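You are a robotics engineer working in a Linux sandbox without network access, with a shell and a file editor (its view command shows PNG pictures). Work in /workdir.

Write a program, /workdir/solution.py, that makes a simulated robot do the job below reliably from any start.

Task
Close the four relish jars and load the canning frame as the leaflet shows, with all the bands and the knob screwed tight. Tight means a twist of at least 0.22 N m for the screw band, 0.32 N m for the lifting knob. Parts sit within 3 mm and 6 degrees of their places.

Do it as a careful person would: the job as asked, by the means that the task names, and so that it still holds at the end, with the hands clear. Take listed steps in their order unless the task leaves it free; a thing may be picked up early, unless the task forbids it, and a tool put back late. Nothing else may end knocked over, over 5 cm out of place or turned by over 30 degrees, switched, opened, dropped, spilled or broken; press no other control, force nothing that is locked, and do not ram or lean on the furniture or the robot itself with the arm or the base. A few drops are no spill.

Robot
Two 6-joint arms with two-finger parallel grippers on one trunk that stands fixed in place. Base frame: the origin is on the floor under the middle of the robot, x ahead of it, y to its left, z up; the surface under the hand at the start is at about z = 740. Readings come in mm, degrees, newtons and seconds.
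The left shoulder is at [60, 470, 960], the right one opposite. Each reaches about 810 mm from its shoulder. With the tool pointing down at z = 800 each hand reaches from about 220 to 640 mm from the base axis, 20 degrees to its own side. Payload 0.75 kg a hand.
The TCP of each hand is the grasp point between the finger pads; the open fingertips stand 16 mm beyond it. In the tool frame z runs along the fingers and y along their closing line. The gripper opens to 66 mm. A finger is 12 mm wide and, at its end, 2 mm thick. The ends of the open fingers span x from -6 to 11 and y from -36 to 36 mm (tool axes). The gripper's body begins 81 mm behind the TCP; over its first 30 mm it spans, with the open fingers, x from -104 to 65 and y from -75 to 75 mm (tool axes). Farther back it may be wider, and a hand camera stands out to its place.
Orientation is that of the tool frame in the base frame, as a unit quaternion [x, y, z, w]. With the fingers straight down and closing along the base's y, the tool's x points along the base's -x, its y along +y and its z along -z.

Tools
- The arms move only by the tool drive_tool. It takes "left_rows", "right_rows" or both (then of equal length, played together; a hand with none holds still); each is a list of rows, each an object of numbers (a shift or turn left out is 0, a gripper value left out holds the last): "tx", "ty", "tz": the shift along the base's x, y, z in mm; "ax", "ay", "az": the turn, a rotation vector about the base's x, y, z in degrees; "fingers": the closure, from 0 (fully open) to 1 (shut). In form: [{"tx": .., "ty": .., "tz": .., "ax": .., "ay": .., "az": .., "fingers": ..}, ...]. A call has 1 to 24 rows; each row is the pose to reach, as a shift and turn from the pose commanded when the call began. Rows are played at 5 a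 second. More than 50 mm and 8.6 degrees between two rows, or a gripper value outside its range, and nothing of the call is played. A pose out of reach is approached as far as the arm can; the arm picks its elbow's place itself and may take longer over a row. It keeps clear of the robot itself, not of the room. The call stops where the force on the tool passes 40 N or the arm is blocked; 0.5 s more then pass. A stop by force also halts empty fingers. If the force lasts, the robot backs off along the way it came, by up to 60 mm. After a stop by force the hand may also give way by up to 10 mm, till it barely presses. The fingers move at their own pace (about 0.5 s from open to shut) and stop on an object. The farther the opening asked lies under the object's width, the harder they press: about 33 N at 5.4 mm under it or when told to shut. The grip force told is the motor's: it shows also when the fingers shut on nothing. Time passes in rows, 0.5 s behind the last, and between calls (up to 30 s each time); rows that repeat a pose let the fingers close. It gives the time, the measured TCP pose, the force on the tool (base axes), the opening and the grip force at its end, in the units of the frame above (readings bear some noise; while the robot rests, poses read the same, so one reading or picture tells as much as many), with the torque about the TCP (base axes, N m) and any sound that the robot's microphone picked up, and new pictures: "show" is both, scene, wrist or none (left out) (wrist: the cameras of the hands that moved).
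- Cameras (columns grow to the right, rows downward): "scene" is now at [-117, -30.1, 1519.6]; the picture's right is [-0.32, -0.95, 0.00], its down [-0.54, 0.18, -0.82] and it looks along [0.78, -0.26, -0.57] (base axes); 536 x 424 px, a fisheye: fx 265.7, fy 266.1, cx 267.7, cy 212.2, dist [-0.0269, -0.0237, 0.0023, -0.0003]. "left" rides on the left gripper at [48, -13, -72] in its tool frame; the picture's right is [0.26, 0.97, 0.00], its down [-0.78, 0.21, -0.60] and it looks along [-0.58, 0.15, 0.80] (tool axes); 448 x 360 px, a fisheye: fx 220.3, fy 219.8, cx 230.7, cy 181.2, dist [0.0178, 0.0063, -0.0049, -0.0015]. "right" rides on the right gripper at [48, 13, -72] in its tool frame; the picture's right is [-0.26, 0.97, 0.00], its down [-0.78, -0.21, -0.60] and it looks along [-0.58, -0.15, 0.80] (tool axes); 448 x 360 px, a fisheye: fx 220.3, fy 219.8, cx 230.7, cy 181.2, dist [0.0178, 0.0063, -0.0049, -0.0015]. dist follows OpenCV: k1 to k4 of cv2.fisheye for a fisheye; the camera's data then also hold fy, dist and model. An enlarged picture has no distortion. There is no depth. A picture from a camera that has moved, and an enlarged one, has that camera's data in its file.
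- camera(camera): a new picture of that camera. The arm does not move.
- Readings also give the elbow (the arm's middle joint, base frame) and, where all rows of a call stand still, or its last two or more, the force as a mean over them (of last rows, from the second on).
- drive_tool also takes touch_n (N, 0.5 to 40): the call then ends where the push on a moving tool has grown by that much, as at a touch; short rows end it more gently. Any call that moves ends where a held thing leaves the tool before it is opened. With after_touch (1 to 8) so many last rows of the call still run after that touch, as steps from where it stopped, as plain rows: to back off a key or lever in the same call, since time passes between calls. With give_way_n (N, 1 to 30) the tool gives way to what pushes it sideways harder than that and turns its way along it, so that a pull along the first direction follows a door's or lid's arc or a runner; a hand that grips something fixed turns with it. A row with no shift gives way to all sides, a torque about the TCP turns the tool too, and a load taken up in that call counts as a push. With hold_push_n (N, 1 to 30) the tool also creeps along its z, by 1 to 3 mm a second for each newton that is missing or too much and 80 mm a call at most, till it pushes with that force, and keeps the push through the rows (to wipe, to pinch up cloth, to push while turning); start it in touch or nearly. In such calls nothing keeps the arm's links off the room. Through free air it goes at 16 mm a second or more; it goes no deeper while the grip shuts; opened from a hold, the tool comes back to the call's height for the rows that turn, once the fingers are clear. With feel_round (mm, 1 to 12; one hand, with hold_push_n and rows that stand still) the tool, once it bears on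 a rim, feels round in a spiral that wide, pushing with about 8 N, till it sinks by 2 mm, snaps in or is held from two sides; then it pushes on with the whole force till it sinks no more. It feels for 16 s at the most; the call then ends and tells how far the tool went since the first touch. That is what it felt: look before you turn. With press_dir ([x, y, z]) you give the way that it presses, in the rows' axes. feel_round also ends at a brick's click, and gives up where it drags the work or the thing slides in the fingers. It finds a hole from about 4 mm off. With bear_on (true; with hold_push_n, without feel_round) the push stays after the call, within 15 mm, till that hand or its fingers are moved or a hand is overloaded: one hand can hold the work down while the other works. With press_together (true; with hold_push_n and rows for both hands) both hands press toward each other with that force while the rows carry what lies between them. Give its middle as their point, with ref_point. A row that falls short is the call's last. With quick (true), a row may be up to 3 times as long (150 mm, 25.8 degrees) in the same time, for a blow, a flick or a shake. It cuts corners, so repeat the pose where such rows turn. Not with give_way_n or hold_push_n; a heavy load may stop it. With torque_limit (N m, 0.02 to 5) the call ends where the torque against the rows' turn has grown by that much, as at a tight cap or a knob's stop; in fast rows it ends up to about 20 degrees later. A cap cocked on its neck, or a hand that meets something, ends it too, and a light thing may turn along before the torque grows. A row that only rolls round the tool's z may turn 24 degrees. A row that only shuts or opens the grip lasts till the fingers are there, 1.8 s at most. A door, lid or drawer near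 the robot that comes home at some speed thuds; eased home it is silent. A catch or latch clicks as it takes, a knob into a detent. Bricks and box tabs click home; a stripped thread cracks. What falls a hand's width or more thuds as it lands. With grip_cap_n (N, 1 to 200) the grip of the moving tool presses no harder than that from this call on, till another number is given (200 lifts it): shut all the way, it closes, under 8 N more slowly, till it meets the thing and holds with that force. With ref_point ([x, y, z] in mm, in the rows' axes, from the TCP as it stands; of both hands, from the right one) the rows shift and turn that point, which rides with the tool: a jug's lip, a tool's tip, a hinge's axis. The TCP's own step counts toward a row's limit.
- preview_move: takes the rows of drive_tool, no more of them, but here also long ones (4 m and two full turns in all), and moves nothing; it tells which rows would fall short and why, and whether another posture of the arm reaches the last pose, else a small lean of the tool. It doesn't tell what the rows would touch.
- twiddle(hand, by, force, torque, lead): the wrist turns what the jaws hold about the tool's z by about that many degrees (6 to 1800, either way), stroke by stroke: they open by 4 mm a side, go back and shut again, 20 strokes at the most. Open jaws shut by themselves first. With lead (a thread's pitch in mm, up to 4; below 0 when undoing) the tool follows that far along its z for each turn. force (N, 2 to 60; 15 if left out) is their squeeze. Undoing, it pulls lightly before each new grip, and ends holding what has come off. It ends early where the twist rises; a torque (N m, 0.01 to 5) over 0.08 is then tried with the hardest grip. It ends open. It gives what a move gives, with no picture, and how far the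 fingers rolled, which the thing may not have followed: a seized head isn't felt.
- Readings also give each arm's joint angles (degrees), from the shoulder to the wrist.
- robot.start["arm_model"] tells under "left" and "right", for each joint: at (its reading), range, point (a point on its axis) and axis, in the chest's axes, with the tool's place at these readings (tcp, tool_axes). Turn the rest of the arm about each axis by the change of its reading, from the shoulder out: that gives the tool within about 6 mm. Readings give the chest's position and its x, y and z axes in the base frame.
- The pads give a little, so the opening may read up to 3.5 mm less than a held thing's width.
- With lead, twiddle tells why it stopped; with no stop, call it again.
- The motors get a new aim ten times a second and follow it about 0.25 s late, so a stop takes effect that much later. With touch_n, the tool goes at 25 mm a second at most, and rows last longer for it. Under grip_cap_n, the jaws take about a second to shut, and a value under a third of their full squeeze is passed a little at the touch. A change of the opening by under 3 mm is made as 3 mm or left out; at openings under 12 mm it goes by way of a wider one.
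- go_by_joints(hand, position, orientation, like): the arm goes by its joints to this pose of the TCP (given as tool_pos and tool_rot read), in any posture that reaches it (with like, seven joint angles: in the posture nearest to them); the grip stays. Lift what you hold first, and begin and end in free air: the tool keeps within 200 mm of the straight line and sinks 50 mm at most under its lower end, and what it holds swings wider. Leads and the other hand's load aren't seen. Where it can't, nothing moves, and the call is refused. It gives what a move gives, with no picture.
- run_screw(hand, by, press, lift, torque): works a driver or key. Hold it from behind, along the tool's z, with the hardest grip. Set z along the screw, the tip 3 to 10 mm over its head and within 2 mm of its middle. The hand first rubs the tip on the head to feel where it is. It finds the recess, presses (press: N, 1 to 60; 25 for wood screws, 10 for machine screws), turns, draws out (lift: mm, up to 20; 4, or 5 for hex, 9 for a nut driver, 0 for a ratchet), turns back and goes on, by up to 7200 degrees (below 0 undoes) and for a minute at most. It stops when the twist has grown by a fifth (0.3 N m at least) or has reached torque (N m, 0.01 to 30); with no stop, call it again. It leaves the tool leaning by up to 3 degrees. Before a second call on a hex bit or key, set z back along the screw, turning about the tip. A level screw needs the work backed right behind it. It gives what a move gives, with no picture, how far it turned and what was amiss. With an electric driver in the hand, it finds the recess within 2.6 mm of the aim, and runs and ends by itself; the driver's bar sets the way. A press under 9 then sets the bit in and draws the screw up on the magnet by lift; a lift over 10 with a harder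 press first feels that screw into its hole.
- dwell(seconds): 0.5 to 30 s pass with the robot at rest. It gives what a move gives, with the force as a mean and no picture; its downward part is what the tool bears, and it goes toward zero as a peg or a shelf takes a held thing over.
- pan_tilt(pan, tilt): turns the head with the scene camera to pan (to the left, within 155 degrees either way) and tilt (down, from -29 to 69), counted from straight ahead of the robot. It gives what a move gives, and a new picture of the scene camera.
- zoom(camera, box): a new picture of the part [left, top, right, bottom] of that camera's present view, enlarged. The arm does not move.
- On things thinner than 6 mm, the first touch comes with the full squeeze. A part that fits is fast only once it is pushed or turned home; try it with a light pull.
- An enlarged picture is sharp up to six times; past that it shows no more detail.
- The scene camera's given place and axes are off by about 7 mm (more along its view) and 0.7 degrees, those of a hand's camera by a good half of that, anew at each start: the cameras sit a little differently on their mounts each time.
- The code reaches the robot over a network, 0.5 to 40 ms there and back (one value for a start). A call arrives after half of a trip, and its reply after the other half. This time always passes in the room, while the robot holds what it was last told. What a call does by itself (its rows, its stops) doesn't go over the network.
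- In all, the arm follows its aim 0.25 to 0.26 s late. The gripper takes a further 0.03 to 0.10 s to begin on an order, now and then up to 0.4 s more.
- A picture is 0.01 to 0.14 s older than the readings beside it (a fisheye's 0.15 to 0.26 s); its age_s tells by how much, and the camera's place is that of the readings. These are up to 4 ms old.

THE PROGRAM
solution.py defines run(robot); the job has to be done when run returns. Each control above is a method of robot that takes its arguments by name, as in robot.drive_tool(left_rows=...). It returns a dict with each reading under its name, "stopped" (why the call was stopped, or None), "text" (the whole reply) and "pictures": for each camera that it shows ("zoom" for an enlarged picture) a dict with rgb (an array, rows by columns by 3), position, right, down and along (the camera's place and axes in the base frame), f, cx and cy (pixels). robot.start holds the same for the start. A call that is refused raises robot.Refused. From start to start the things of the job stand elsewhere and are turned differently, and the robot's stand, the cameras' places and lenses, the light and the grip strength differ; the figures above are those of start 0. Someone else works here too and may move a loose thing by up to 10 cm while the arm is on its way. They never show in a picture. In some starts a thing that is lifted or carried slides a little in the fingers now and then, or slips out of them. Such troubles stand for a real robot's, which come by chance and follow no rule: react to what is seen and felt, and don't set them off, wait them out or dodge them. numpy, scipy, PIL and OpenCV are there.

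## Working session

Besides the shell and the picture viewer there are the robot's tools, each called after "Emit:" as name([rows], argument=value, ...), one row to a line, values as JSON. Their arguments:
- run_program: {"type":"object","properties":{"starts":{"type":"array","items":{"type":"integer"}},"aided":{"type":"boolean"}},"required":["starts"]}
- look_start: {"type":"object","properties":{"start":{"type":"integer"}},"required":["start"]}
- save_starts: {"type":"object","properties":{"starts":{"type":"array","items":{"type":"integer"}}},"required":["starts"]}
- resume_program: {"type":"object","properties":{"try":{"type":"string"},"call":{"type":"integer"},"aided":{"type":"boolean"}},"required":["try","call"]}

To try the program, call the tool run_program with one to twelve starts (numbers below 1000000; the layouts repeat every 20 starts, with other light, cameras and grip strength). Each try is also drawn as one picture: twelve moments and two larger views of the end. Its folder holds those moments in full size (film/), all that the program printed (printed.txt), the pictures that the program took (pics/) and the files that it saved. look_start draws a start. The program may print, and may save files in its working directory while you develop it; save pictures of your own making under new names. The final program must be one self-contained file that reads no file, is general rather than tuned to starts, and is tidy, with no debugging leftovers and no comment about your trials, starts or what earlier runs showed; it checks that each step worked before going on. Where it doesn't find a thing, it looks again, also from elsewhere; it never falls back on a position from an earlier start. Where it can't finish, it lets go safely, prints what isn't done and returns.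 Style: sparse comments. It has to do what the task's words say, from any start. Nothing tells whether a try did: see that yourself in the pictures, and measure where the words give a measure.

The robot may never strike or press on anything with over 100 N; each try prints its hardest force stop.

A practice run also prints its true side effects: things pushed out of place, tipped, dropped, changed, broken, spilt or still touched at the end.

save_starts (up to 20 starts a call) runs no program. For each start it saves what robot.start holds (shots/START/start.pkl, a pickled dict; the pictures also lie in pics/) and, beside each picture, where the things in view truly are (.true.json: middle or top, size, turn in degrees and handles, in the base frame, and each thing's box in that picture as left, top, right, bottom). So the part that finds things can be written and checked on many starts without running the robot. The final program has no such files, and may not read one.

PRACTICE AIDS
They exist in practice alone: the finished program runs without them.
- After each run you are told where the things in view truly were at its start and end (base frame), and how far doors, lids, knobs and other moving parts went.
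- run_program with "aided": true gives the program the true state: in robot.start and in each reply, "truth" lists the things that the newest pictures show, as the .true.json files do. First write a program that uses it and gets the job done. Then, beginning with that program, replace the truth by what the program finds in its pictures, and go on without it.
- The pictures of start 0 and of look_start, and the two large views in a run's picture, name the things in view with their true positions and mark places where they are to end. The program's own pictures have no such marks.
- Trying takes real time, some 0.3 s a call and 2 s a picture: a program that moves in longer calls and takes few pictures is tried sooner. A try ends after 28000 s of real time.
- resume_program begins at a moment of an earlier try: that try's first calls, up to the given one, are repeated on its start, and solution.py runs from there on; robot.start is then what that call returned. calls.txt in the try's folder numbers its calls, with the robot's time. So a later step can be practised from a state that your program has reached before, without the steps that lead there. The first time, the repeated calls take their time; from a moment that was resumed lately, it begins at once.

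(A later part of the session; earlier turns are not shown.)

```bash
cd /workdir && cat src/a_geom.py src/b_shapes.py
```

```text
from functools import lru_cache
from typing import NamedTuple

import cv2
import numpy as np
from scipy.optimize import least_squares
from scipy.spatial.transform import Rotation

TABLE = 740.0
UP = np.array([0.0, 0.0, 1.0])


# ---------------------------------------------------------------- geometry

def rot(vector):
    return cv2.Rodrigues(np.radians(np.array(vector, float)))[0]


def rotvec(R):
    return np.degrees(Rotation.from_matrix(R).as_rotvec())


def frame(p=(0, 0, 0), R=None):
    T = np.eye(4)
    T[:3, 3] = p
    if R is not None:
        T[:3, :3] = R
    return T


def standing(x, y, z=TABLE, yaw=0.0):
    return frame((x, y, z), rot((0, 0, yaw)))


def up(T, height):
    return frame(T[:3, 3] + height * UP, T[:3, :3])


def inv(T):
    return frame(-T[:3, :3].T @ T[:3, 3], T[:3, :3].T)


def apply(T, P):
    return np.asarray(P, float) @ T[:3, :3].T + T[:3, 3]


def unit(v):
    return v / np.maximum(np.linalg.norm(v, axis=-1, keepdims=True), 1e-9)


def norm(v):
    return float(np.linalg.norm(v))


def nudged(T, step):
    """The frame shifted (mm) and turned about its origin (degrees), in outer axes."""
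    return frame(T[:3, 3] + step[:3], rot(step[3:]) @ T[:3, :3])


def offset(T, origin):
    return np.r_[T[:3, 3] - origin[:3, 3], rotvec(T[:3, :3] @ origin[:3, :3].T)]


def yaw_of(T):
    return float(np.degrees(np.arctan2(T[1, 0] - T[0, 1], T[0, 0] + T[1, 1])))


def upright(T, z):
    return standing(T[0, 3], T[1, 3], z, yaw_of(T))


def tilt_of(T):
    return float(np.degrees(np.arccos(np.clip(T[2, 2], -1, 1))))


def wrap(angle, period=360.0):
    return (angle + period / 2) % period - period / 2


def bearing(v):
    return float(np.degrees(np.arctan2(v[1], v[0])))


def heading(angle):
    return np.array([np.cos(np.radians(angle)), np.sin(np.radians(angle)), 0.0])


def line(start, end, shift, turn):
    """Poses from just after start up to end, in steps no longer than these."""
    way = offset(end, start)
    n = int(max(1, np.ceil(norm(way[:3]) / shift), np.ceil(norm(way[3:]) / turn)))
    return [nudged(start, way * k / n) for k in range(1, n + 1)]


def pointing(facing, lean=0.0, roll=0.0):
    """The tool's axes: fingers down, leaning toward that bearing, and rolled about themselves."""
    return rot((0, 0, facing)) @ rot((0, 180 - lean, 0)) @ rot((0, 0, roll))


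def camera_pose(picture):
    axes = np.array([picture["right"], picture["down"], picture["along"]]).T
    return frame(picture["position"], Rotation.from_matrix(axes).as_matrix())

# ---------------------------------------------------------------- the parts' shapes

GROUND, METAL, FLANK, GLASS, BLUE, YELLOW, RED, WHITE, GOLD, BLACK, SHADE, WOOD = range(12)
COLOURS = np.array([(1, 1, 1), (1.2, 1.1, 1.08), (.9, .85, .85), (1.12, 1.25, 1.18), (.35, .48, .8), (1.35, 1.1, .3),
                    (1.35, .45, .35), (1.9, 1.8, 1.7), (1.15, .88, .35), (.33, .3, .3), (.5, .5, .48), (1.2, .85, .55)])


def circle(r, z, x=0.0, y=0.0, n=72):
    a = (np.arange(n) + .5) * 2 * np.pi / n
    c, s = np.cos(a), np.sin(a)
    return np.c_[x + r * c, y + r * s, np.full(n, z)], np.c_[-s, c, 0 * a]


def segment(a, b, n):
    a, b = np.array(a, float), np.array(b, float)
    return a + np.outer((np.arange(n) + .5) / n, b - a), np.tile(unit(b - a), (n, 1))


def flanks(eye, r, z0, z1, n):
    """The two outlines of an upright cylinder as seen from the eye."""
    spread = np.degrees(np.arccos(min(1.0, r / max(norm(eye[:2]), 1e-6))))
    sides = [r * heading(bearing(eye) + s * spread) for s in (-1, 1)]
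    return [segment(p + z0 * UP, p + z1 * UP, n) for p in sides]


def fourfold(curves):
    turns = [rot((0, 0, 90 * k)).T for k in range(4)]
    return [(P @ R, D @ R) for R in turns for P, D in curves]


class Shape:
    """Edges and materials of a part; its origin is the middle of its underside."""
    GRAIN = 0.2

    def __init__(self, radius, height, sections, curves, cylinders=(), solid=None):
        self.radius, self.height, self.cylinders, self.solid = radius, height, cylinders, solid
        self.curves = curves
        self.grid = np.zeros((int(height / self.GRAIN) + 3, int(radius / self.GRAIN) + 3), np.uint8)
        for material, outline in sections:
            if len(outline) == 4 and np.isscalar(outline[0]):
                r0, r1, z0, z1 = outline
                outline = [(r0, z0), (r1, z0), (r1, z1), (r0, z1)]
            corners = np.round((np.array(outline) / self.GRAIN + (0, 1)) * 16).astype(np.int32)
            cv2.fillPoly(self.grid, [corners], material, shift=4)

    def edges(self, eye):
        curves = self.curves + [c for wall in self.cylinders for c in flanks(eye, *wall)]
        return np.vstack([c[0] for c in curves]), np.vstack([c[1] for c in curves])

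    def material(self, P):
        rows = np.clip(P[..., 2] / self.GRAIN + 1.5, 0, self.grid.shape[0] - 1).astype(int)
        cols = np.minimum(np.hypot(P[..., 0], P[..., 1]) / self.GRAIN + .5, self.grid.shape[1] - 1).astype(int)
        found = self.grid[rows, cols]
        if self.solid:
            found = np.maximum(found, self.solid(P[..., 0], np.abs(P[..., 1]), P[..., 2]))
        return found


def square(half, z):
    return fourfold([segment((half, -half, z), (half, half, z), 24)])


def hub(r, z0, z1):
    return [(FLANK, (4.7, r, z0, z1)), (METAL, [(4.7, z1), (r, z1), (7, z1 - 3)]),
            (SHADE, [(0, z0), (5.4, z0), (5.4, z1 - 1.2), (4.6, z1 - .5), (4.1, z1 - 1.2), (4.1, z0 + 1), (0, z0 + 1)])]


def base_solid(x, y, z):
    out = np.maximum(np.abs(x), y)
    return BLUE * ((out < 85) & (z > 0) & (z < 15.5) & ((z < 4) | (out > 82)))


def plate_solid(x, y, z):
    return METAL * ((np.maximum(np.abs(x), y) < 81) & (z > 28.5) & (z < 30) & (np.hypot(x, y) > 4.6)
                    & (np.hypot(np.abs(x) - PITCH, y - PITCH) > 28.8))


def cross_solid(x, y, z):
    inset = np.minimum(83.3 - np.maximum(np.abs(x), y), 8 - np.minimum(np.abs(x), y))
    return np.where(inset < 3 - z, FLANK, METAL) * ((inset > 0) & (z > 0) & (z < 3) & (np.hypot(x, y) > 5))


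def rails_solid(x, y, z):
    return WOOD * ((np.abs(np.abs(x) - 11) < 3) & (y < 144) & (z > 0) & (z < 8))


def finger_shape(gap):
    """Both fingers, with the origin between their tips."""
    tip = np.array([(-2, 0, 0), (8.5, 0, 0), (8.5, .1, 0), (-2, .1, 0)])
    root = np.array([(-13.5, 2.9, -36), (19.1, 2.9, -36), (16.2, 13.9, -36), (-13.5, 13.9, -36)])

    def solid(x, y, z):
        t = -z / 36
        across = (y - gap / 2 - 2.9 * t) / (.1 + 10.9 * np.maximum(t, 0))
        return BLACK * ((t > 0) & (t < 1.6) & (across > 0) & (across < 1) & (x > -2 - 11.5 * t)
                        & (x < 8.5 + (10.6 - 2.9 * across) * t))

    curves = []
    for mirror in ((1, 1, 1), (1, -1, 1)):
        a, b = ((P + (0, gap / 2, 0)) * mirror for P in (tip, root))
        curves += [segment(a[k], b[k], 20) for k in range(4)] + [segment(a[k], a[k + 1], 6) for k in (0, 2)]
    return Shape(80, 1, [], curves, solid=solid)


PITCH = 41.0
SQUARE = ("base", "plate", "cross")
SHAPES = {
    "base": Shape(121, 118, [(FLANK, [(0, 4), (4, 4), (4, 116), (3, 118), (0, 118)]),
                             (METAL, [(0, 115), (3, 118), (0, 118)])],
                  square(85, 0) + square(85, 15.5) + fourfold([segment((85, 85, 0), (85, 85, 15.5), 3)])
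                  + [circle(3, 118, n=24)], [(4, 10, 115, 36)], base_solid),
    "plate": Shape(115, 50, hub(9.9, 30, 50), square(81, 28.5) + square(81, 30)
                   + [circle(r, 49.7, n=30) for r in (4.7, 9.8)]
                   + fourfold([circle(28.8, z, PITCH, PITCH, 36) for z in (28.5, 30)]),
                   [(9.9, 30, 50, 6)], plate_solid),
    "jar": Shape(29, 75, [(GLASS, [(0, 0), (28.2, 0), (28.2, 54.3), (23.7, 65), (23.7, 71.4), (19.3, 71.4),
                                   (19.3, 75), (17.05, 75), (17.05, 50), (0, 50)]),
                          (YELLOW, (27.2, 28.2, 4, 52.5)), (SHADE, (17.05, 17.65, 66.2, 74.4)),
                          (YELLOW, (0, 17.75, 40, 66.2))],
                 [circle(*c) for c in ((28.2, 4), (28.2, 52.5), (28.2, 54.3), (23.7, 71.4), (17.05, 74.4),
                                       (16.9, 66.2), (19.3, 74.4))], [(28.2, 6, 52.5, 14), (23.7, 65, 71.4, 3)]),
    "ring": Shape(24, 4, [(RED, (19.7, 23.6, 0, 4))], [circle(r, z) for r in (19.7, 23.6) for z in (.4, 3.6)]),
    "lid": Shape(24, 12, [(WHITE, [(0, 0), (16, 0), (16, 6.5), (23.4, 6.5), (23.4, 11.5), (22.7, 12), (0, 12)])],
                 [circle(23.4, 6.5), circle(23.4, 11.5)], [(23.4, 6.5, 11.5, 3)]),
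    "band": Shape(28, 19, [(GOLD, [(24, 0), (26.8, 0), (26.8, 18.4), (26.3, 19), (17.85, 19), (17.85, 16.5),
                                   (24, 16.5)]), (SHADE, (0, 23.8, 0, .5))],
                  [circle(*c) for c in ((26.8, .2), (26.8, 18.4), (17.85, 18.6), (17.85, 16.5))],
                  [(26.8, 0, 18.4, 8)]),
    "cross": Shape(90, 18, hub(12, 0, 18),
                   fourfold([segment((14, y, z), (83.3, y, z), 14) for y in (-8, 8) for z in (0, 3)]
                            + [segment((83.3, -8, z), (83.3, 8, z), 4) for z in (0, 3)])
                   + [circle(r, 17.7, n=40) for r in (4.7, 11.9)], [(12, 4, 17, 6)], cross_solid),
    "knob": Shape(20, 24, [(BLACK, [(0, 0), (9.5, 0), (9.5, 12), (18.2, 12), (18.2, 19.5), (14.8, 24), (0, 24)])],
                  [circle(9.5, 0, n=40), circle(18.2, 12), circle(18.2, 19.5), circle(14.8, 24)],
                  [(18.2, 12, 19.5, 5), (9.5, 0, 12, 4)]),
    "rails": Shape(145, 8, [], [segment((x, -144, z), (x, 144, z), 60) for x in (-14, -8, 8, 14) for z in (0, 8)]
                   + [segment((x - 3, y, 8), (x + 3, y, 8), 6) for x in (-11, 11) for y in (-144, 144)],
                   solid=rails_solid),
}


# ---------------------------------------------------------------- keeping clear

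class Bulk:
    """The room a thing takes: upright tubes (r0, r1, z0, z1) and boxes (two corners)."""

    def __init__(self, tubes=(), boxes=()):
        self.tubes, self.boxes = tubes, np.array(boxes, float).reshape(-1, 2, 3)
        self.radius = max([t[1] for t in tubes] + [norm(np.abs(b[:, :2]).max(0)) for b in self.boxes])
        rims = [circle(r, z, n=int(r) + 6)[0] for _, r, *heights in tubes for z in heights]
        self.points = np.vstack(rims + [lattice(*b, 12) for b in self.boxes if self.radius < 150] + [(0, 0, 0)])

    def distance(self, P):
        r, z = np.hypot(P[:, 0], P[:, 1]), P[:, 2]
        gaps = [(np.maximum(r - r1, r0 - r if r0 else -r1), np.maximum(z0 - z, z - z1)) for r0, r1, z0, z1 in self.tubes]
        gaps += [np.maximum(low - P, P - high).T for low, high in self.boxes]
        return min(float(np.min(np.linalg.norm(np.maximum(g, 0), axis=0) + np.minimum(np.max(g, 0), 0))) for g in gaps)


def lattice(low, high, step):
    ticks = [np.linspace(a, b, int(np.ceil((b - a) / step)) + 1) for a, b in zip(low, high)]
    return np.stack(np.meshgrid(*ticks), -1).reshape(-1, 3)


@lru_cache(maxsize=None)
def hand_points(opening):
    """Points on the fingers, the camera and the gripper's body, in the tool's frame."""
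    depth = (-81, -45, -20, 16)
    fingers = []
    for z in np.linspace(-81, 16, 21):
        x0, x1, y0, y1 = (np.interp(z, depth, v) for v in ((-32, -28, -14, -2.5), (32, 29, 19, 9), (3, 3, 2.5, 0),
                                                           (36, 23, 14, 1.5)))
        fingers.append(lattice((x0, y0, z), (x1, y1, z), 8) + (0, opening / 2, 0))
    fingers = np.vstack(fingers)
    return np.vstack([fingers, fingers * (1, -1, 1), lattice((32, -32, -81), (66, 32, -62), 10),
                      lattice((-38, -76, -81), (38, 76, -81), 10), lattice((-106, -28, -81), (-38, 28, -81), 10),
                      lattice((-40, -76, -115), (66, 76, -115), 30), lattice((-122, -28, -145), (-122, 28, -100), 30),
                      lattice((-40, -40, -230), (40, 40, -160), 80)])


# The rails are the landmark of the table: its top, the leaflet and the wall are given from their middle.
TOP = np.array([(-80, -630), (370, 470)])
BULKS = {
    "base": Bulk([(0, 4.1, 0, 118)], [[(-85, -85, 0), (85, 85, 15.5)]]),
    "plate": Bulk([(0, 9.9, 30, 50)], [[(-81, -81, 0), (81, 81, 30)]]),
    "jar": Bulk([(0, 28.2, 0, 57), (0, 23.7, 57, 75)]),
    "ring": Bulk([(19.7, 23.6, 0, 4)]),
    "lid": Bulk([(0, 16.5, 0, 6), (0, 23.4, 6, 12)]),
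    "band": Bulk([(0, 26.8, 0, 19)]),
    "cross": Bulk([(0, 12, 0, 18)], [[(-83.3, -8, 0), (83.3, 8, 3)], [(-8, -83.3, 0), (8, 83.3, 3)]]),
    "knob": Bulk([(0, 9.5, 0, 12), (0, 18.2, 12, 24)]),
    "rails": Bulk([], [[(x - 3, -144, 0), (x + 3, 144, 8)] for x in (-11, 11)] + [[(366, -1500, 0), (600, 1500, 900)]]
                  + [[(293 + z / 7, -300, z), (400, 140, z + 105)] for z in (0, 105, 210)]),
}


def clearance(P, parts, enough=40.0):
    """How far these points stay from the parts, up to a distance that is enough."""
    low, high = P[:, :2].min(0), P[:, :2].max(0)
    for part in parts:
        bulk, middle = BULKS[part.kind], part.at[:2]
        if norm(np.clip(middle, low, high) - middle) < bulk.radius + enough + 20:
            enough = min(enough, bulk.distance(apply(inv(part.pose), P)))
    return enough
```

```bash
cd /workdir && cat src/c_vision.py
```

```text
# ---------------------------------------------------------------- fitting shapes to pictures

class Part:
    def __init__(self, kind, pose, shape=None):
        self.kind, self.pose = kind, pose
        self.shape = shape or SHAPES[kind]
        self.level, self.on, self.done = TABLE, None, False

    @property
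    def at(self):
        return self.pose[:3, 3]

    @property
    def bearers(self):
        """The part itself and all that it rests on."""
        return [self] + (self.on.bearers if self.on else [])


class View:
    """A picture, scaled so that the table is neutral grey, and the camera's pose."""

    def __init__(self, picture, grey=None):
        self.rgb = cv2.GaussianBlur(picture["rgb"].astype(np.float32), (0, 0), .7)
        if grey is not None:
            self.rgb /= np.float32(grey)
        self.size = np.array(self.rgb.shape[1::-1])
        self.focal = np.array([picture["f"], picture.get("fy", picture["f"])])
        self.centre = np.array([picture["cx"], picture["cy"]])
        self.dist = picture.get("dist")
        self.pose = camera_pose(picture)
        self.clear = cv2.erode((picture["rgb"].max(2) > 6).astype(np.uint8), np.ones((5, 5), np.uint8),
                               borderValue=0)

    @property
    def eye(self):
        return self.pose[:3, 3]

    def pixels(self, P):
        P = (P - self.eye) @ self.pose[:3, :3]
        if self.dist is None:
            scale = 1 / np.maximum(P[..., 2], 1e-3)
        else:
            r = np.maximum(np.hypot(P[..., 0], P[..., 1]), 1e-6)
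            t = np.minimum(np.arctan2(r, P[..., 2]), 1.5)
            scale = t * np.polyval(np.r_[self.dist[::-1], 1], t * t) / r
        return P[..., :2] * scale[..., None] * self.focal + self.centre

    def box(self, point, radius):
        half = int(np.clip(radius / norm(point - self.eye) * self.focal[0], 30, 150))
        middle = np.clip(self.pixels(np.array(point, float)), half, self.size - half).astype(int)
        return [*(middle - half).tolist(), *(middle + half).tolist()]

    def sample(self, uv, image=None):
        uv = np.clip(uv, -9, 9999).astype(np.float32)
        return cv2.remap(self.rgb if image is None else image, uv[..., 0], uv[..., 1], cv2.INTER_LINEAR)

    def faces(self, part):
        r, h = part.shape.radius * .7, part.shape.height
        P = apply(part.pose, [(0, 0, 0), (0, 0, h), (r, 0, h), (-r, 0, h), (0, r, h), (0, -r, h)])
        return bool(self.shows(self.pixels(P)[None]).any())

    def hide(self, corners):
        """Leaves out what lies behind the hull of these points."""
        t = np.linspace(0, 1, 7)[:, None, None, None]
        uv = self.pixels((corners[:, None] * t + corners * (1 - t)).reshape(-1, 3))
        cv2.fillConvexPoly(self.clear, cv2.convexHull(np.clip(uv, -3000, 3000).astype(np.int32)), 0)

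    def shows(self, uv):
        return self.sample(uv.reshape(-1, uv.shape[-2], 2), self.clear).reshape(uv.shape[:-1]) > 0


def first_hits(eye, P, parts):
    """Material, owner and depth beyond P of what the rays from the eye through P meet."""
    rays = unit(P - eye)
    material, owner, depth = np.zeros(len(P), int), np.full(len(P), -1), np.full(len(P), 1e3)
    for k, part in enumerate(parts):
        shape = part.shape
        to_middle = apply(part.pose, (0, 0, shape.height / 2)) - P
        reach, abreast = np.hypot(shape.radius, shape.height / 2), np.sum(to_middle * rays, 1)
        near = np.flatnonzero((np.linalg.norm(np.cross(to_middle, rays), axis=1) < reach) & (abreast < reach + 90))
        if not len(near):
            continue
        depths = np.c_[abreast[near, None] + np.arange(-reach, reach, 1.4), np.tile(np.arange(-10, 10, .5), (len(near), 1))]
        start, way = apply(inv(part.pose), P[near]), rays[near] @ part.pose[:3, :3]
        met = shape.material(start[:, None] + way[:, None] * depths[..., None])
        depths[(met == 0) | (depths < -np.linalg.norm(P[near] - eye, axis=1)[:, None])] = 1e3
        first = np.arange(len(near)), depths.argmin(1)
        nearer = depths[first] < depth[near]
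        i = near[nearer]
        material[i], owner[i], depth[i] = met[first][nearer], k, depths[first][nearer]
    return material, owner, depth


class Outline:
    """The edge points of a part that a view should show, and the colour step at each."""

    def __init__(self, view, part, others=(), every=1):
        self.view, self.part = view, part
        parts = [part] + [p for p in others if p is not part]
        local, along = part.shape.edges(apply(inv(part.pose), view.eye))
        shown = np.flatnonzero(view.shows(view.pixels(apply(part.pose, local))[None])[0])[::every]
        local, along = local[shown], along[shown]
        P = apply(part.pose, local)
        side = unit(np.cross(P - view.eye, along @ part.pose[:3, :3].T))
        (m0, o0, d0), (m1, o1, d1) = (first_hits(view.eye, P + s * .4 * side, parts) for s in (1, -1))
        keep = (np.where(d0 < d1, o0, o1) == 0) & (np.minimum(d0, d1) < 4) & (np.maximum(d0, d1) > -1) & (m0 != m1)
        step = (COLOURS[m0] - COLOURS[m1])[keep]
        hue = step - step.mean(1, keepdims=True)
        tinted = np.linalg.norm(hue, axis=1) > .25
        step[tinted] = hue[tinted] + .15 * (step - hue)[tinted]
        self.cue = unit(step)
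        self.either_way = np.maximum(m0, m1)[keep] <= GLASS
        self.cue[self.either_way] = 3 ** -.5
        self.local, self.along, self.side = local[keep], along[keep], side[keep] @ part.pose[:3, :3]

    def __len__(self):
        return len(self.local)

    def project(self):
        pose, view = self.part.pose, self.view
        P = apply(pose, self.local)
        uv = view.pixels(P)
        slope = np.stack([view.pixels(P + .1 * e) - uv for e in np.eye(3)], 2) * 10
        tangent = unit(np.einsum("nij,nj->ni", slope, self.along @ pose[:3, :3].T))
        normal = tangent[:, ::-1] * (1, -1)
        gain = np.einsum("ni,nij->nj", normal, slope)
        sign = np.sign(np.sum(gain * (self.side @ pose[:3, :3].T), 1))[:, None]
        return P, uv, normal * sign, gain * sign

    def strength(self, ahead, behind):
        rise = np.sum((ahead - behind) * self.cue[:, None], 2) / ((ahead + behind).mean(2) / 2 + .25)
        return np.where(self.either_way[:, None], np.abs(rise), rise)

    def measure(self, span):
        """For each point, how many pixels off its edge lies, and how distinct it is."""
        P, uv, normal, gain = self.project()
        steps = np.arange(-span - 2, span + 3.)
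        spots = uv[:, None] + normal[:, None] * steps[:, None]
        colours, shown = self.view.sample(spots), self.view.shows(spots)
        rise = np.sum((colours[:, 2:] - colours[:, :-2]) * self.cue[:, None], 2)
        rise /= colours.mean((1, 2))[:, None] + .25
        rise = np.where(self.either_way[:, None], np.abs(rise), rise) * shown[:, 1:-1]
        peak = (rise[:, 1:-1] >= rise[:, :-2]) & (rise[:, 1:-1] > rise[:, 2:])
        best = (rise[:, 1:-1] * peak * np.exp(-.5 * (steps[2:-2] / span) ** 2)).argmax(1)
        n = np.arange(len(P))
        a, b, c = (rise[n, best + k] for k in range(3))
        off = steps[best + 2] + np.clip(.5 * (c - a) / np.maximum(2 * b - a - c, 1e-6), -.5, .5)
        return P, gain, off, np.clip(b * peak[n, best] / .08 - .25, 0, 1)

    def support(self):
        """The share of the points that lie on an edge of the right kind."""
        if len(self) < 8:
            return 0.0
        _, _, off, clarity = self.measure(4)
        return float(np.mean(clarity * (np.abs(off) < 1.5)))

    def scores(self, shifts, width):
        """Edge evidence for the part moved by each of the shifts."""
        P, _, normal, _ = self.project()
        uv = self.view.pixels(P[:, None] + shifts)
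        image = cv2.GaussianBlur(self.view.rgb, (0, 0), .6 * width)
        ahead, behind = (self.view.sample(uv + s * width * normal[:, None], image) for s in (1, -1))
        return np.mean(np.tanh(self.strength(ahead, behind) / .25) * self.view.shows(uv), 0)


def square_grid(half, step):
    ticks = np.arange(-half, half + step / 2, step)
    x, y = np.meshgrid(ticks, ticks)
    return np.c_[x.ravel(), y.ravel(), np.zeros(x.size)]


def seek(view, parts, others, half):
    """The level shift, up to half either way, that lays the parts best on the picture."""
    outlines = [o for o in (Outline(view, p, others) for p in parts if view.faces(p)) if len(o) > 8]
    if not outlines:
        return np.zeros(3)
    step = max(1.0, half / 14)
    shifts = square_grid(half, step)
    width = max(1.5, step * view.focal[0] / norm(parts[0].at - view.eye))
    scores = np.average([o.scores(shifts, width) for o in outlines], 0, [len(o) for o in outlines])
    return shifts[np.argmax(scores - .07 * np.linalg.norm(shifts, axis=1) / half)]


def fit(views, loose, others=(), spans=(8, 6, 4, 3, 2, 2)):
    """Moves parts and views till the parts' edges lie on the pictures' edges.

    loose maps each to its prior: a pose and the spread of its six coordinates. A part takes along what it bears.
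    Returns the outlines and the covariance that is left."""
    column = {thing: slice(6 * k, 6 * k + 6) for k, thing in enumerate(loose)}
    stiffness = np.concatenate([1 / np.square(np.array(spread, float)) for _, spread in loose.values()])
    priors = {thing: pose for thing, (pose, _) in loose.items()}
    parts = [p for p in loose if isinstance(p, Part)]
    scene = parts + [p for p in others if p not in loose]
    outlines, hessian = [], np.diag(stiffness)
    for turn, span in enumerate(spans):
        if turn in (0, len(spans) // 2):
            outlines = [Outline(v, p, scene) for v in views for p in parts if v.faces(p)]
            outlines = [o for o in outlines if len(o) > 5]
        if not outlines:
            break
        rows, offs, weights = [], [], []
        for o in outlines:
            P, gain, off, clarity = o.measure(span)
            row = np.zeros((len(P), len(stiffness)))
            for part in (p for p in o.part.bearers if p in loose):
                row[:, column[part]] = np.c_[gain, np.radians(np.cross(P - part.at, gain))]
            if o.view in column:
                row[:, column[o.view]] = -np.c_[gain, np.radians(np.cross(P - o.view.eye, gain))]
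            rows.append(row), offs.append(off), weights.append(clarity)
        A, off, clarity = np.vstack(rows), np.concatenate(offs), np.concatenate(weights)
        strayed = np.concatenate([offset(thing.pose, priors[thing]) for thing in loose])
        step = np.zeros(len(stiffness))
        for scale in np.array([.8, .5, .35, .3]) * span:
            w = clarity / (1 + ((off - A @ step) / scale) ** 2) ** 2 / max(1.0, span / 3) ** 2
            hessian = A.T @ (A * w[:, None]) + np.diag(stiffness)
            step = np.linalg.solve(hessian, A.T @ (w * off) - stiffness * strayed)
        for thing in loose:
            motion = nudged(thing.pose, step[column[thing]]) @ inv(thing.pose)
            thing.pose = motion @ thing.pose
            for rider in (p for p in parts if thing in p.bearers[1:]):
                rider.pose, priors[rider] = motion @ rider.pose, motion @ priors[rider]
    return outlines, np.linalg.inv(hessian)


def agreement(outlines, parts):
    """The share of the parts' edge points that the pictures bear out."""
    own = [o for o in outlines if o.part in parts]
    return sum(o.support() * len(o) for o in own) / max(sum(len(o) for o in own), 25)


def resting(part, aside, rise):
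    """The prior of a part whose place is known to within so much; only a loose ring may lie aslant."""
    if part.kind == "ring" and not part.on:
        return part.pose, (aside, aside, 3, 10, 10, .1)
    return upright(part.pose, part.level), (aside, aside, rise, rise / 4, rise / 4, 5)


def likely_places(views, kind, area, count):
    """Poses within an area at which the pictures most resemble a part, best first."""
    radius = SHAPES[kind].radius
    step, half = (2.0, 60) if radius < 50 else (4.0, 112)
    yaws = np.arange(-45, 45, 6) if kind in SQUARE else [0]
    shifts, found = square_grid(half, step), []
    for middle in lattice(*(np.c_[area + [[half], [-half]], [TABLE + 5 * (kind == "ring")] * 2]), 2 * half):
        view = min(views, key=lambda v: norm(v.pixels(middle) / v.size - .5))
        width = max(1.5, .8 * step * view.focal[0] / norm(middle - view.eye))
        for yaw in yaws:
            outline = Outline(view, Part(kind, standing(*middle, yaw)), every=3 if kind in SQUARE else 2)
            if len(outline) > 15:
                scores = outline.scores(shifts, width)
                found += [(scores[k], standing(*(middle + shifts[k]), yaw)) for k in np.argsort(-scores)[:40]]
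    places = []
    for _, pose in sorted(found, key=lambda f: -f[0]):
        if all(norm((pose - other)[:2, 3]) > .7 * min(radius, 40) for other in places):
            places.append(pose)
            if len(places) == count:
                break
    return places
```

```bash
cd /workdir && cat src/d_arm.py
```

```text
# ---------------------------------------------------------------- the arms

class Trouble(Exception):
    """A step did not come out as it should."""


class Arm:
    """One arm: its true kinematics, and moves that allow for sag and friction in the joints."""
    JOINTS = [0, 1, 3, 4, 5, 6]
    FRICTION = np.array([.14, 1.15, .35, .15, .2, .2])
    STIFFNESS = np.array([40, 55, 55, 6, 12, 6])
    FINGERTIPS = frame((0, 0, 16))
    FINGER = np.array([(-2.8, -.7, 16.8), (9.3, -.7, 16.8), (9.3, 1.2, 16.8), (-2.8, 1.2, 16.8),
                       (-28, 2, -55), (29, 2, -45), (26, 24, -45), (-28, 26, -55)])

    def __init__(self, robot, side):
        self.robot, self.side = robot, side
        self.sign = 1 if side == "left" else -1
        model, chest = robot.start["arm_model"][side], np.array(robot.start["chest position"])
        self.q_model = np.array(model["at"])[self.JOINTS]
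        self.pivots = np.array(model["point"])[self.JOINTS] + chest
        self.axes = unit(np.array(model["axis"])[self.JOINTS])
        self.tool = frame(model["tcp"] + chest, Rotation.from_matrix(np.array(model["tool_axes"]).T).as_matrix())
        self.shoulder = chest + (60, 470 * self.sign, 0)
        self.errors = np.zeros(15)
        self.read(robot.start)
        self.command, self.sense = self.reading, np.zeros(6)
        self.lens = View(robot.start["pictures"][side])
        self.mount = inv(self.reading) @ self.lens.pose
        self.grey, self.held, self.grip, self.parked = None, None, None, False
        self.expected, self.spread = np.zeros(15), np.r_[[2.5] * 6, 3, 3, 2, 4, 4, 4, .45, .45, .45]

    def chain(self, q):
        """The tool's pose at these joint angles, and its change per degree of each."""
        T, axes, points = np.eye(4), [], []
        for turn, axis, point in zip(q - self.q_model, self.axes, self.pivots):
            turn = rot(axis * turn)
            axes.append(T[:3, :3] @ axis), points.append(apply(T, point))
            T = T @ frame(point - turn @ point, turn)
        T = T @ self.tool
        return T, np.c_[np.radians(np.cross(axes, T[:3, 3] - points)), axes].T

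    def solve(self, T, q):
        for _ in range(40):
            now, slope = self.chain(q)
            miss = offset(T, now)
            if np.abs(miss).max() < 2e-3:
                return q
            step = np.linalg.solve(slope.T @ slope + 1e-4 * np.eye(6), slope.T @ miss)
            q = q + step * min(1, 12 / np.abs(step).max())
        raise Trouble("a pose is out of reach")

    def read(self, reply):
        value = lambda name: reply[f"{self.side}_{name}"]
        self.reading = frame(value("tool_pos"), Rotation.from_quat(value("tool_rot")).as_matrix())
        self.q = self.solve(self.reading, np.array(value("joint angles"))[self.JOINTS])
        self.gap, self.squeeze = value("finger_gap"), value("finger_force")
        self.force, self.moment = np.array(value("wrist_force")), np.array(value("moment"))
        self.pose = self.true_pose(self.q, self.errors)

    def true_pose(self, q, errors):
        return frame(errors[6:9]) @ self.chain(q + errors[:6])[0]

    def camera(self, q, mount, errors):
        slip = nudged(self.FINGERTIPS, errors[9:]) @ inv(self.FINGERTIPS)
        return self.true_pose(q, errors) @ slip @ mount

    def picture(self, point=None, radius=0.0):
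        """The hand camera's whole view, or an enlargement of what lies round a point."""
        if point is None:
            picture = self.robot.camera(camera=self.side)["pictures"][self.side]
        else:
            self.lens.pose = self.camera(self.q, self.mount, self.errors)
            picture = self.robot.zoom(camera=self.side, box=self.lens.box(point, radius))["pictures"]["zoom"]
        view = View(picture, self.grey)
        view.owner, view.q, view.mount = self, self.q, inv(self.reading) @ view.pose
        view.pose = self.camera(view.q, view.mount, self.errors)
        return view

    def hide_fingers(self, view, gap):
        hand = self.true_pose(view.q, self.errors)
        for side in (1, -1):
            view.hide(apply(hand, (self.FINGER + (0, gap / 2, 0)) * (1, side, 1)))
        return view

    def find_fingers(self, views):
        """Learns how the camera sits on the hand from where the open fingers show."""
        for view in views:
            view.rgb = view.rgb.mean(2, keepdims=True).repeat(3, 2) / np.float32(np.percentile(view.rgb, 75))
            view.pose = inv(self.FINGERTIPS) @ view.mount
        fingers = Part("fingers", np.eye(4), finger_shape(66))
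        for half, step, width in ((15, 1.5, 5), (3, .75, 2.5)):
            shifts = np.vstack([square_grid(half, step) + z * UP for z in np.arange(-half, half + .1, step)])
            scores = sum(Outline(view, fingers).scores(shifts, width) for view in views)
            fingers.pose = frame(fingers.at + shifts[scores.argmax()])
        outlines, _ = fit(views, {fingers: (np.eye(4), (5, 5, 5, .05, .05, .05))}, spans=(5, 4, 3, 3, 2, 2))
        note("fingers", -fingers.at, [round(o.support(), 2) for o in outlines])
        if outlines and max(o.support() for o in outlines) > .45:
            self.errors[9:12] = self.expected[9:12] = -fingers.at
            self.spread[9:12] = .4, .4, .5

    def joints_for(self, T, near):
        return self.solve(frame(-self.errors[6:9]) @ T, near + self.errors[:6]) - self.errors[:6]

    @property
    def tip(self):
        """The point that fine moves steer: the underside of what is held, or else between the fingertips."""
        return apply(self.grip, (0, 0, 29 * (self.held.kind == "plate"))) if self.held else self.FINGERTIPS[:3, 3]

    @property
    def at(self):
        return apply(self.pose, self.tip)

    def points(self, opening=None):
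        hand = hand_points(round(self.gap if opening is None else opening))
        return np.vstack([hand, apply(self.grip, BULKS[self.held.kind].points)]) if self.held else hand

    @property
    def q_command(self):
        return self.solve(self.command, self.q)

    def sag(self, T):
        return np.array([0, .0028 * norm((T[:3, 3] - self.shoulder)[:2]), .4, 0, 0, 0])

    def call(self, name, **arguments):
        try:
            reply = getattr(self.robot, name)(**arguments)
        except self.robot.Refused as refusal:
            raise Trouble(str(refusal))
        self.read(reply)
        return reply

    def jump(self, T):
        """Goes by the joints through free air; this also tells the commanded pose exactly."""
        self.call("go_by_joints", hand=self.side, position=T[:3, 3].tolist(),
                  orientation=Rotation.from_matrix(T[:3, :3]).as_quat().tolist())
        self.command, self.sense = T, np.zeros(6)

    def drive(self, commands, fingers=None, **options):
        """Plays commanded poses, one a row."""
        poses = []
        for T in commands:
            last = poses[-1] if poses else self.command
            rolls_only = norm((inv(last) @ T - np.eye(4))[:3, 2:]) < 1e-4
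            poses += line(last, T, 48, 23.5 if rolls_only else 8.4)
        for first in range(0, len(poses), 24):
            rows = [dict(zip(("tx", "ty", "tz", "ax", "ay", "az"), offset(T, self.command).tolist()))
                    for T in poses[first:first + 24]]
            if fingers is not None:
                rows[0]["fingers"] = float(fingers)
            reply = self.call("drive_tool", **{f"{self.side}_rows": rows}, **options)
            if reply["stopped"] or "out of reach" in reply["text"]:
                self.command, self.sense = self.reading, np.zeros(6)
                raise Trouble(reply["stopped"] or "a pose is out of reach")
            self.command = poses[first:first + 24][-1]
        return reply

    def follow(self, path, rest=1, **options):
        """Leads the true tool along these poses, each joint being pulled just past its friction."""
        q, commands = self.q, []
        for T in path:
            q, before = self.joints_for(T, q), q
            self.sense = np.where(np.abs(q - before) > .02, np.sign(q - before), self.sense)
            commands.append(self.chain(q - self.sag(T) + self.FRICTION * self.sense)[0])
        return self.drive(commands + commands[-1:] * rest, **options)

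    def angles(self, T):
        """The elbow-up posture for a pose: bearing, upper arm, elbow and the three wrist angles; and the stretch."""
        wrist = apply(T, (0, 0, -200)) - self.shoulder
        stretch, rise = norm(wrist), np.arctan2(norm(wrist[:2]), wrist[2])
        upper, fore = (np.arccos(np.clip((stretch ** 2 + a * a - b * b) / (2 * stretch * a), -1, 1))
                       for a, b in ((305.8, 300), (300, 305.8)))
        M = pointing(bearing(wrist), 180 - np.degrees(rise + fore)).T @ T[:3, :3]
        swing = np.arctan2(M[1, 2], M[0, 2])
        spin = np.arctan2(M[2, 1], -M[2, 0])
        bent = np.degrees([rise - upper, upper + fore, swing, np.arccos(np.clip(M[2, 2], -1, 1)), spin])
        return np.r_[bearing(wrist), bent], stretch

    def strain(self, T, slack=0):
        """How awkward a pose is; infinite where the arm can't work, or with slack, can't pass."""
        (_, _, _, swing, pitch, spin), stretch = self.angles(T)
        if not (230 < stretch < 584 + 11 * slack and abs(swing) < 75 + 35 * slack and 14 - 6 * slack < pitch < 115
                and abs(spin) < 166 + 8 * slack):
            return np.inf
        return (swing / 55) ** 2 + (spin / 150) ** 2 + max(0, 30 - pitch) ** 2 / 150 + max(0, stretch - 560) ** 2 / 400

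    def drawn_in(self, T):
        """The pose, moved toward the shoulder as far as is needed to reach it."""
        wrist = apply(T, (0, 0, -200)) - self.shoulder
        excess = norm(wrist[:2]) - np.sqrt(max(590 ** 2 - wrist[2] ** 2, 1))
        return frame(-max(0, excess) * unit(wrist * (1, 1, 0))) @ T

    def path(self, start, end, pace):
        """A straight line on which a level load stays level; it turns the way round that the wrist allows."""
        turn = frame(R=end[:3, :3] @ start[:3, :3].T)
        tilt = rotvec(rot((0, 0, -yaw_of(turn))) @ turn[:3, :3])
        shift, paths = end[:3, 3] - start[:3, 3], []
        for yaw in yaw_of(turn), yaw_of(turn) - np.copysign(360, yaw_of(turn)):
            n = int(max(1, np.ceil(norm(shift) / pace), np.ceil(np.hypot(yaw, norm(tilt)) / 7.5)))
            turned = lambda t: rot((0, 0, t * yaw)) @ rot(t * tilt) @ start[:3, :3]
            paths.append([self.drawn_in(frame(start[:3, 3] + t * shift, turned(t))) for t in np.arange(1, n + 1) / n])
            if n < 3 or self.passes(paths[-1]):
                return paths[-1]
        return paths[0]

    def passes(self, path):
        return all(self.strain(T, 1) < np.inf for T in path)

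    def move(self, T, pace=25.0, **options):
        return self.follow(self.path(self.pose, T, pace), **options)

    def nudge(self, step, rows=1, **options):
        """Turns the joints by this much; those that are not to turn are eased so that they do not creep."""
        sense = np.sign(step) * (np.abs(step) > .02)
        q = self.q_command + .8 * self.FRICTION * (sense - self.sense)
        self.sense = sense
        return self.drive([self.chain(q + step * k / rows)[0] for k in range(1, rows + 1)], **options)

    def steps_for(self, down, aside):
        """The joint turns for a small move: the whole arm for its height, waist and wrist for its place."""
        slope = self.chain(self.q)[1]
        step = np.linalg.solve(slope.T @ slope + 1e-3 * np.eye(6), slope.T @ [0, 0, -down, 0, 0, 0])
        step[[0, 4]] += np.linalg.solve(slope[:2, [0, 4]], aside[:2])
        return step

    def settle(self, point, within=.4, height=2.0, tries=8):
        """Corrects the place of a tool that is nearly there."""
        for _ in range(tries):
            miss = point - self.at
            if norm(miss[:2]) < within and abs(miss[2]) < height:
                break
            self.nudge(self.steps_for(-.7 * miss[2] * (abs(miss[2]) > height), .8 * miss))
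        return norm((point - self.at)[:2])

    def lower(self, point, pace=3.0, press=4.0):
        """Goes down to a point in short corrected steps; tells whether it got there or bears on something."""
        behind = 0.0
        while self.at[2] > point[2] + .4:
            before, miss = self.at[2], point - self.at
            down = min(max(pace, -miss[2] / 2.5), -miss[2])
            self.nudge(self.steps_for(down, .7 * miss), rows=1 + int(down / 5))
            sunk = before - self.at[2]
            behind = max(0.0, behind + down - 1.5 * sunk)
            if behind > press and self.force[2] > 4.5 or behind > 18:
                return False
        return True

    def load(self, force, gain=.8, roll=0.0, level=0.0):
        """Comes nearer to feeling this force, by giving each joint its share of what is lacking.

        With level, the hand also gives way to tipping moments, so that both fingertips bear alike."""
        lack = self.force - force
        lack *= gain * min(1, 14 / max(norm(lack), 1))
        tipping = (self.moment * 1e3 - np.cross(self.at - self.pose[:3, 3], self.force)) * (1, 1, 0)
        step = self.chain(self.q)[1].T @ np.r_[lack * (.6, .6, 1), level * np.radians(tipping)] / self.STIFFNESS
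        self.drive([self.chain(self.q_command + step)[0] @ frame(R=rot((0, 0, roll)))])

    @property
    def twist(self):
        """The torque against a clockwise turn."""
        return float(-self.moment @ self.reading[:3, 2])

    def bear(self, newtons, tries=8):
        """Presses straight down with this force."""
        for _ in range(tries):
            if abs(self.force[2] - newtons) < 2.5 and norm(self.force[:2]) < 5:
                break
            self.load(newtons * UP)

    def wiggle(self, radius, turn):
        pivot = frame(self.at)
        self.drive([frame(radius * heading(a)) @ pivot @ standing(0, 0, 0, turn * heading(a / 2)[1]) @ inv(pivot)
                    @ self.command for a in range(0, 720, 45)] + [self.command])

    def set_fingers(self, opening, rows=3, **options):
        self.nudge(np.zeros(6), rows, fingers=np.clip(1 - opening / 66, 0, 1), **options)

    def roll(self, degrees):
        self.drive([self.command @ frame(R=rot((0, 0, degrees)))])

    def relax(self):
        """Takes all load off the joints where they stand."""
        self.jump(self.chain(self.q - self.sag(self.pose))[0])
```

```bash
cd /workdir && cat src/e_bench.py
```

```text
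# ---------------------------------------------------------------- the cameras' picture of the table

class Head:
    """The scene camera."""

    def __init__(self, robot):
        self.robot, self.grey, self.lens = robot, None, None
        self.errors, self.expected, self.spread = np.zeros(6), np.zeros(6), np.array([7, 7, 7, .7, .7, .7])

    def face_table(self, tilt):
        self.lens = View(self.robot.pan_tilt(pan=0, tilt=tilt)["pictures"]["scene"])
        self.grey = table_grey(self.lens)

    def camera(self, q, mount, errors):
        return nudged(mount, errors)

    def picture(self, point, radius):
        reply = self.robot.zoom(camera="scene", box=self.lens.box(point, radius))
        view = View(reply["pictures"]["zoom"], self.grey)
        view.owner, view.q, view.mount = self, None, view.pose
        view.pose = self.camera(None, view.mount, self.errors)
        return view

    def tiles(self):
        return [self.picture(np.array([520, y, TABLE]), 235) for y in (435, 145, -145, -435)]


def table_grey(view):
    spots = square_grid(400, 10) * (.3, 1, 0) + (540, 0, TABLE)
    uv = view.pixels(spots)[None]
    colours = view.sample(uv)[0][view.shows(uv)[0]]
    tint = np.ptp(colours, axis=1) / colours.max(1)
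    return np.median(colours[tint <= np.median(tint)], 0)


def tune(views, covariance):
    """Sets the errors of the cameras' owners so that they explain where the views were taken from."""
    owners = list({v.owner: None for v in views})
    cuts = np.cumsum([len(o.errors) for o in owners])[:-1]
    wobble = np.concatenate([(.5, .5, .5, .15, .15, .15) if v.q is not None else (.1, .1, .1, .03, .03, .03)
                             for v in views])
    whiten = np.linalg.inv(np.linalg.cholesky(covariance + np.diag(wobble ** 2)))
    expected, spread = (np.concatenate(x) for x in zip(*[(o.expected, o.spread) for o in owners]))

    def misses(x):
        errors = dict(zip(owners, np.split(x, cuts)))
        off = np.concatenate([offset(v.pose, v.owner.camera(v.q, v.mount, errors[v.owner])) for v in views])
        return np.r_[whiten @ off, (x - expected) / spread]

    best = least_squares(misses, np.concatenate([o.errors for o in owners]), loss="soft_l1", f_scale=2,
                         diff_step=None, max_nfev=12)
    for owner, errors in zip(owners, np.split(best.x, cuts)):
        owner.errors = errors


def align(view, parts, pivot, turns, half):
    """Lays a view whose pose is only roughly known on the parts; gives the share of edges that agree."""
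    start = view.pose
    near = [p for p in parts if view.faces(p) and norm(p.at - view.eye) < 430]
    outlines = [o for o in (Outline(view, p, parts) for p in near) if len(o) > 8]
    if len(outlines) < 2:
        return 0.0
    shifts, best = square_grid(half, 2.5), (-1, start)
    for turn in turns:
        view.pose = nudged(frame(pivot), np.array([0, 0, 0, 0, 0, turn])) @ frame(-pivot) @ start
        scores = sum(o.scores(shifts, 2.5) * len(o) ** .5 for o in outlines)
        if scores.max() > best[0]:
            best = scores.max(), frame(-shifts[scores.argmax()]) @ view.pose
    view.pose = best[1]
    copies = [Part(p.kind, p.pose) for p in near]
    loose = {p: (p.pose, (1.2, 1.2, .3 + 1.5 * (p.kind == "ring"), .1, .1, 1)) for p in copies}
    outlines, _ = fit([view], {**loose, view: (start, (12, 12, 8, 5, 5, 5))}, spans=(9, 8, 6, 4, 3, 3, 2, 2))
    return float(np.mean([o.support() for o in outlines])) if outlines else 0.0


class Bench:
    """What stands where, as far as the cameras have shown."""
    COUNTS = {"base": 1, "jar": 4, "band": 4, "knob": 1, "ring": 4, "plate": 1, "lid": 4, "cross": 1}
    VIEWPOINTS = [(480, 28, 0), (420, 42, -70), (570, 16, -30), (560, 38, 40), (400, 14, 90), (500, 30, 150)]

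    def __init__(self, robot):
        self.robot = robot
        self.left, self.right = self.arms = Arm(robot, "left"), Arm(robot, "right")
        self.head, self.parts = Head(robot), []

    def of(self, kind):
        return [p for p in self.parts if p.kind == kind]

    def one(self, kind):
        if not self.of(kind):
            raise Trouble(f"no {kind} is to be seen")
        return self.of(kind)[0]

    def loose(self, kind):
        return [p for p in self.of(kind) if not p.on]

    def stack(self, root):
        return [root] + [q for p in self.parts if p.on is root for q in self.stack(p)]

    def shift(self, root, motion):
        for part in self.stack(root):
            part.pose = motion @ part.pose

    @property
    def top(self):
        return self.one("rails").at[:2] + TOP

    def ready(self, arm):
        return frame((420, 380 * arm.sign, 1020), pointing(-14 * arm.sign))

    def park(self, arm):
        if not arm.parked:
            arm.jump(frame((200, 700 * arm.sign, 1050), pointing(58 * arm.sign)))
            arm.parked = True

    def use(self, arm):
        self.park(self.right if arm is self.left else self.left)
        if arm.parked:
            arm.jump(self.ready(arm))
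            arm.parked = False

    def measure(self, views, root, aside, held=None, freed=None):
        """Fits a part with all that it bears, and tells how well the edges agree.

        freed is one of these parts and the spread of its pose, if that is the one to be judged."""
        stack = self.stack(root)
        before = [p.pose for p in stack]
        loose = {p: (p.pose, (.8, .8, .02, .02, .02, .1) if p.kind == "jar" else (.4, .4, .02, .02, .02, .5))
                 for p in stack}
        loose[root] = resting(root, aside, .1 if views[0].owner is self.head else 1.2)
        if freed:
            loose[freed[0]] = freed[0].pose, freed[1]
        if held:
            loose[held] = held.pose, (1.5, 1.5, 1.5, 1, 1, 1)
        outlines, _ = fit(views, loose, self.parts, spans=(10, 8, 6, 4, 3, 3, 2, 2))
        share = agreement(outlines, self.stack(freed[0]) if freed else stack)
        note("measure", freed[0] if freed else root, loose, outlines, views, share)
        if share <= .4:
            for part, pose in zip(stack, before):
                part.pose = pose
        elif root.kind != "ring":
            self.shift(root, upright(root.pose, root.level) @ inv(root.pose))
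        return share

    def find(self, views, kind, count, area):
        """Adds those of the likeliest places to the parts that bear a closer look."""
        for pose in likely_places(views, kind, area, count + 6):
            part = Part(kind, pose)
            if count and self.measure(views, part, 10) > .55 and clearance(
                    apply(part.pose, BULKS[kind].points), [p for p in self.parts if p.kind != "rails"]) > -6:
                self.parts.append(part)
                count -= 1

    def find_frame(self, views):
        base = self.one("base")
        for pose in [base.pose] + likely_places(views, "base", self.top, 3):
            turn = wrap(yaw_of(pose) - yaw_of(base.pose), 90)
            motion = standing(*pose[:3, 3], yaw_of(base.pose) + turn) @ inv(base.pose)
            self.shift(base, motion)
            if self.measure(views, base, 10) > .5:
                return
            self.shift(base, inv(motion))

    def take_stock(self, views):
        """Confirms the parts that are still where they were, and searches for the others."""
        if not self.of("rails"):
            self.find(views, "rails", 1, np.array([(250, -150), (560, 350)]))
        for part in [p for p in self.parts if p.kind != "rails" and not p.on]:
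            if any(v.faces(part) for v in views) and self.measure(views, part, 6) < .5:
                if len(self.stack(part)) > 1:
                    self.find_frame(views)
                else:
                    self.parts.remove(part)
        for kind, count in self.COUNTS.items():
            if len(self.of(kind)) < count:
                self.find(views, kind, count - len(self.of(kind)), self.top)
        note("stock", [len(self.of(kind)) for kind in self.COUNTS])

    def survey(self):
        for arm in self.arms:
            self.park(arm)
        tiles = self.head.tiles()
        self.take_stock(tiles)
        return tiles

    def passable(self, arm, path, points, margin=3):
        """Whether the arm can follow a path, and keeps so far from the leaflet and the wall."""
        return arm.passes(path) and all(clearance(apply(T, points), self.of("rails")) > margin for T in path)

    def sweep(self, arm):
        """Leads the open hand over its half of the table, and halts at each viewpoint."""
        self.use(arm)
        for farthest, turn, roll in self.VIEWPOINTS:
            for reach in range(farthest, 330, -25):
                facing = -turn * arm.sign
                place = arm.shoulder * (1, 1, 0) + reach * heading(facing) + (950 if reach < 540 else 925) * UP
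                T = frame(place, pointing(facing, max(0, reach - 540) / 3, roll * arm.sign))
                there, back = arm.path(arm.pose, T, 40), arm.path(T, self.ready(arm), 40)
                if self.passable(arm, there + back, hand_points(66), 35):
                    arm.follow(there, fingers=0)
                    yield arm.picture()
                    break
        arm.move(self.ready(arm), 40)

    def search_by_hand(self, kind):
        for arm in self.arms:
            for view in list(self.sweep(arm)):
                missing = self.COUNTS[kind] - len(self.of(kind))
                if missing:
                    self.find([arm.hide_fingers(view, 66)], kind, missing, self.top)

    def look_round(self, arm):
        pictures, fingers, matched = [], [], []
        for view in self.sweep(arm):
            pictures.append(view)
            if len(pictures) % 2 == 0:
                fingers.append(arm.picture(apply(arm.pose, (3, 0, 12)), 46))
        arm.find_fingers(fingers)
        for view in pictures:
            view.pose = arm.camera(view.q, view.mount, arm.errors)
            arm.hide_fingers(view, 66)
        arm.grey = np.median([table_grey(view) for view in pictures], 0)
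        for view in pictures:
            view.rgb /= np.float32(arm.grey)
            view.pose = arm.camera(view.q, view.mount, arm.errors)
            search = ((-1.5, 0, 1.5), 15) if matched else (np.arange(-8, 9, 2), 40)
            share = align(view, self.parts, arm.true_pose(view.q, arm.errors)[:3, 3], *search)
            note("align", arm.side, round(share, 2), offset(view.pose, arm.camera(view.q, view.mount, arm.errors)))
            if share > .6:
                matched.append(view)
                tune(matched, np.diag(np.tile(np.square((2, 2, 1.5, .5, .5, .5)), len(matched))))
        if len(matched) < 3:
            raise Trouble(f"the {arm.side} hand's camera could not be matched with the table")
        return matched

    def calibrate(self, tiles):
        """Learns from the parts on the table where the hands and cameras truly are."""
        views = tiles + self.look_round(self.right) + self.look_round(self.left)
        loose = {v: (v.pose, (40, 40, 40, 10, 10, 10)) for v in views}
        loose.update({p: (p.pose, (30, 30, 3, 8, 8, .1)) if p.kind == "ring"
                      else (upright(p.pose, TABLE), (30, 30, .05, .05, .05, 20)) for p in self.parts})
        _, covariance = fit(views, loose, spans=(6, 4, 4, 3, 3, 2))
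        n = 6 * len(views)
        tune(views, covariance[:n, :n])
        for view in views:
            loose[view] = view.owner.camera(view.q, view.mount, view.owner.errors), (.5, .5, .5, .15, .15, .15)
        fit(views, loose, spans=(3, 2))
        for arm in self.arms:
            arm.pose = arm.true_pose(arm.q, arm.errors)
        note("calibrated", np.max([np.abs(offset(view.pose, loose[view][0])) for view in views], 0))

    def look(self, arm, root, half=0, aside=3.0, point=None, radius=None):
        """Measures a part, and with it the held one, in an enlarged picture of the hand's camera."""
        point = apply(root.pose, (0, 0, .6 * root.shape.height)) if point is None else point
        view = arm.hide_fingers(arm.picture(point, radius or 1.5 * root.shape.radius + 10), arm.gap)
        if arm.held:
            arm.held.pose = arm.pose @ arm.grip
        step = seek(view, self.stack(root), self.parts, half) if half else np.zeros(3)
        self.shift(root, frame(step))
        if self.measure([view], root, aside, arm.held) <= .4:
            self.shift(root, frame(-step))
            raise Trouble(f"the {root.kind} is not where it was")
        if arm.held:
            arm.grip = inv(arm.pose) @ arm.held.pose
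        return view

    def check_grip(self, arm):
        """Measures how the part lies in the fingers."""
        part = arm.held
        part.pose = expected = arm.pose @ arm.grip
        middle = apply(part.pose, (0, 0, .6 * part.shape.height))
        view = arm.hide_fingers(arm.picture(middle, 1.5 * part.shape.radius + 10), arm.gap)
        tilt = 10 if part.kind == "ring" else 4
        outlines, _ = fit([view], {part: (expected, (2, 2, 2, tilt, tilt, 3))}, self.parts, (16, 12, 8, 6, 4, 3, 2, 2))
        note("grip", part, {part: (expected,)}, outlines, [view], agreement(outlines, [part]))
        if agreement(outlines, [part]) < .4:
            raise Trouble(f"the {part.kind} does not lie in the fingers as it should")
        arm.grip = inv(arm.pose) @ part.pose
```

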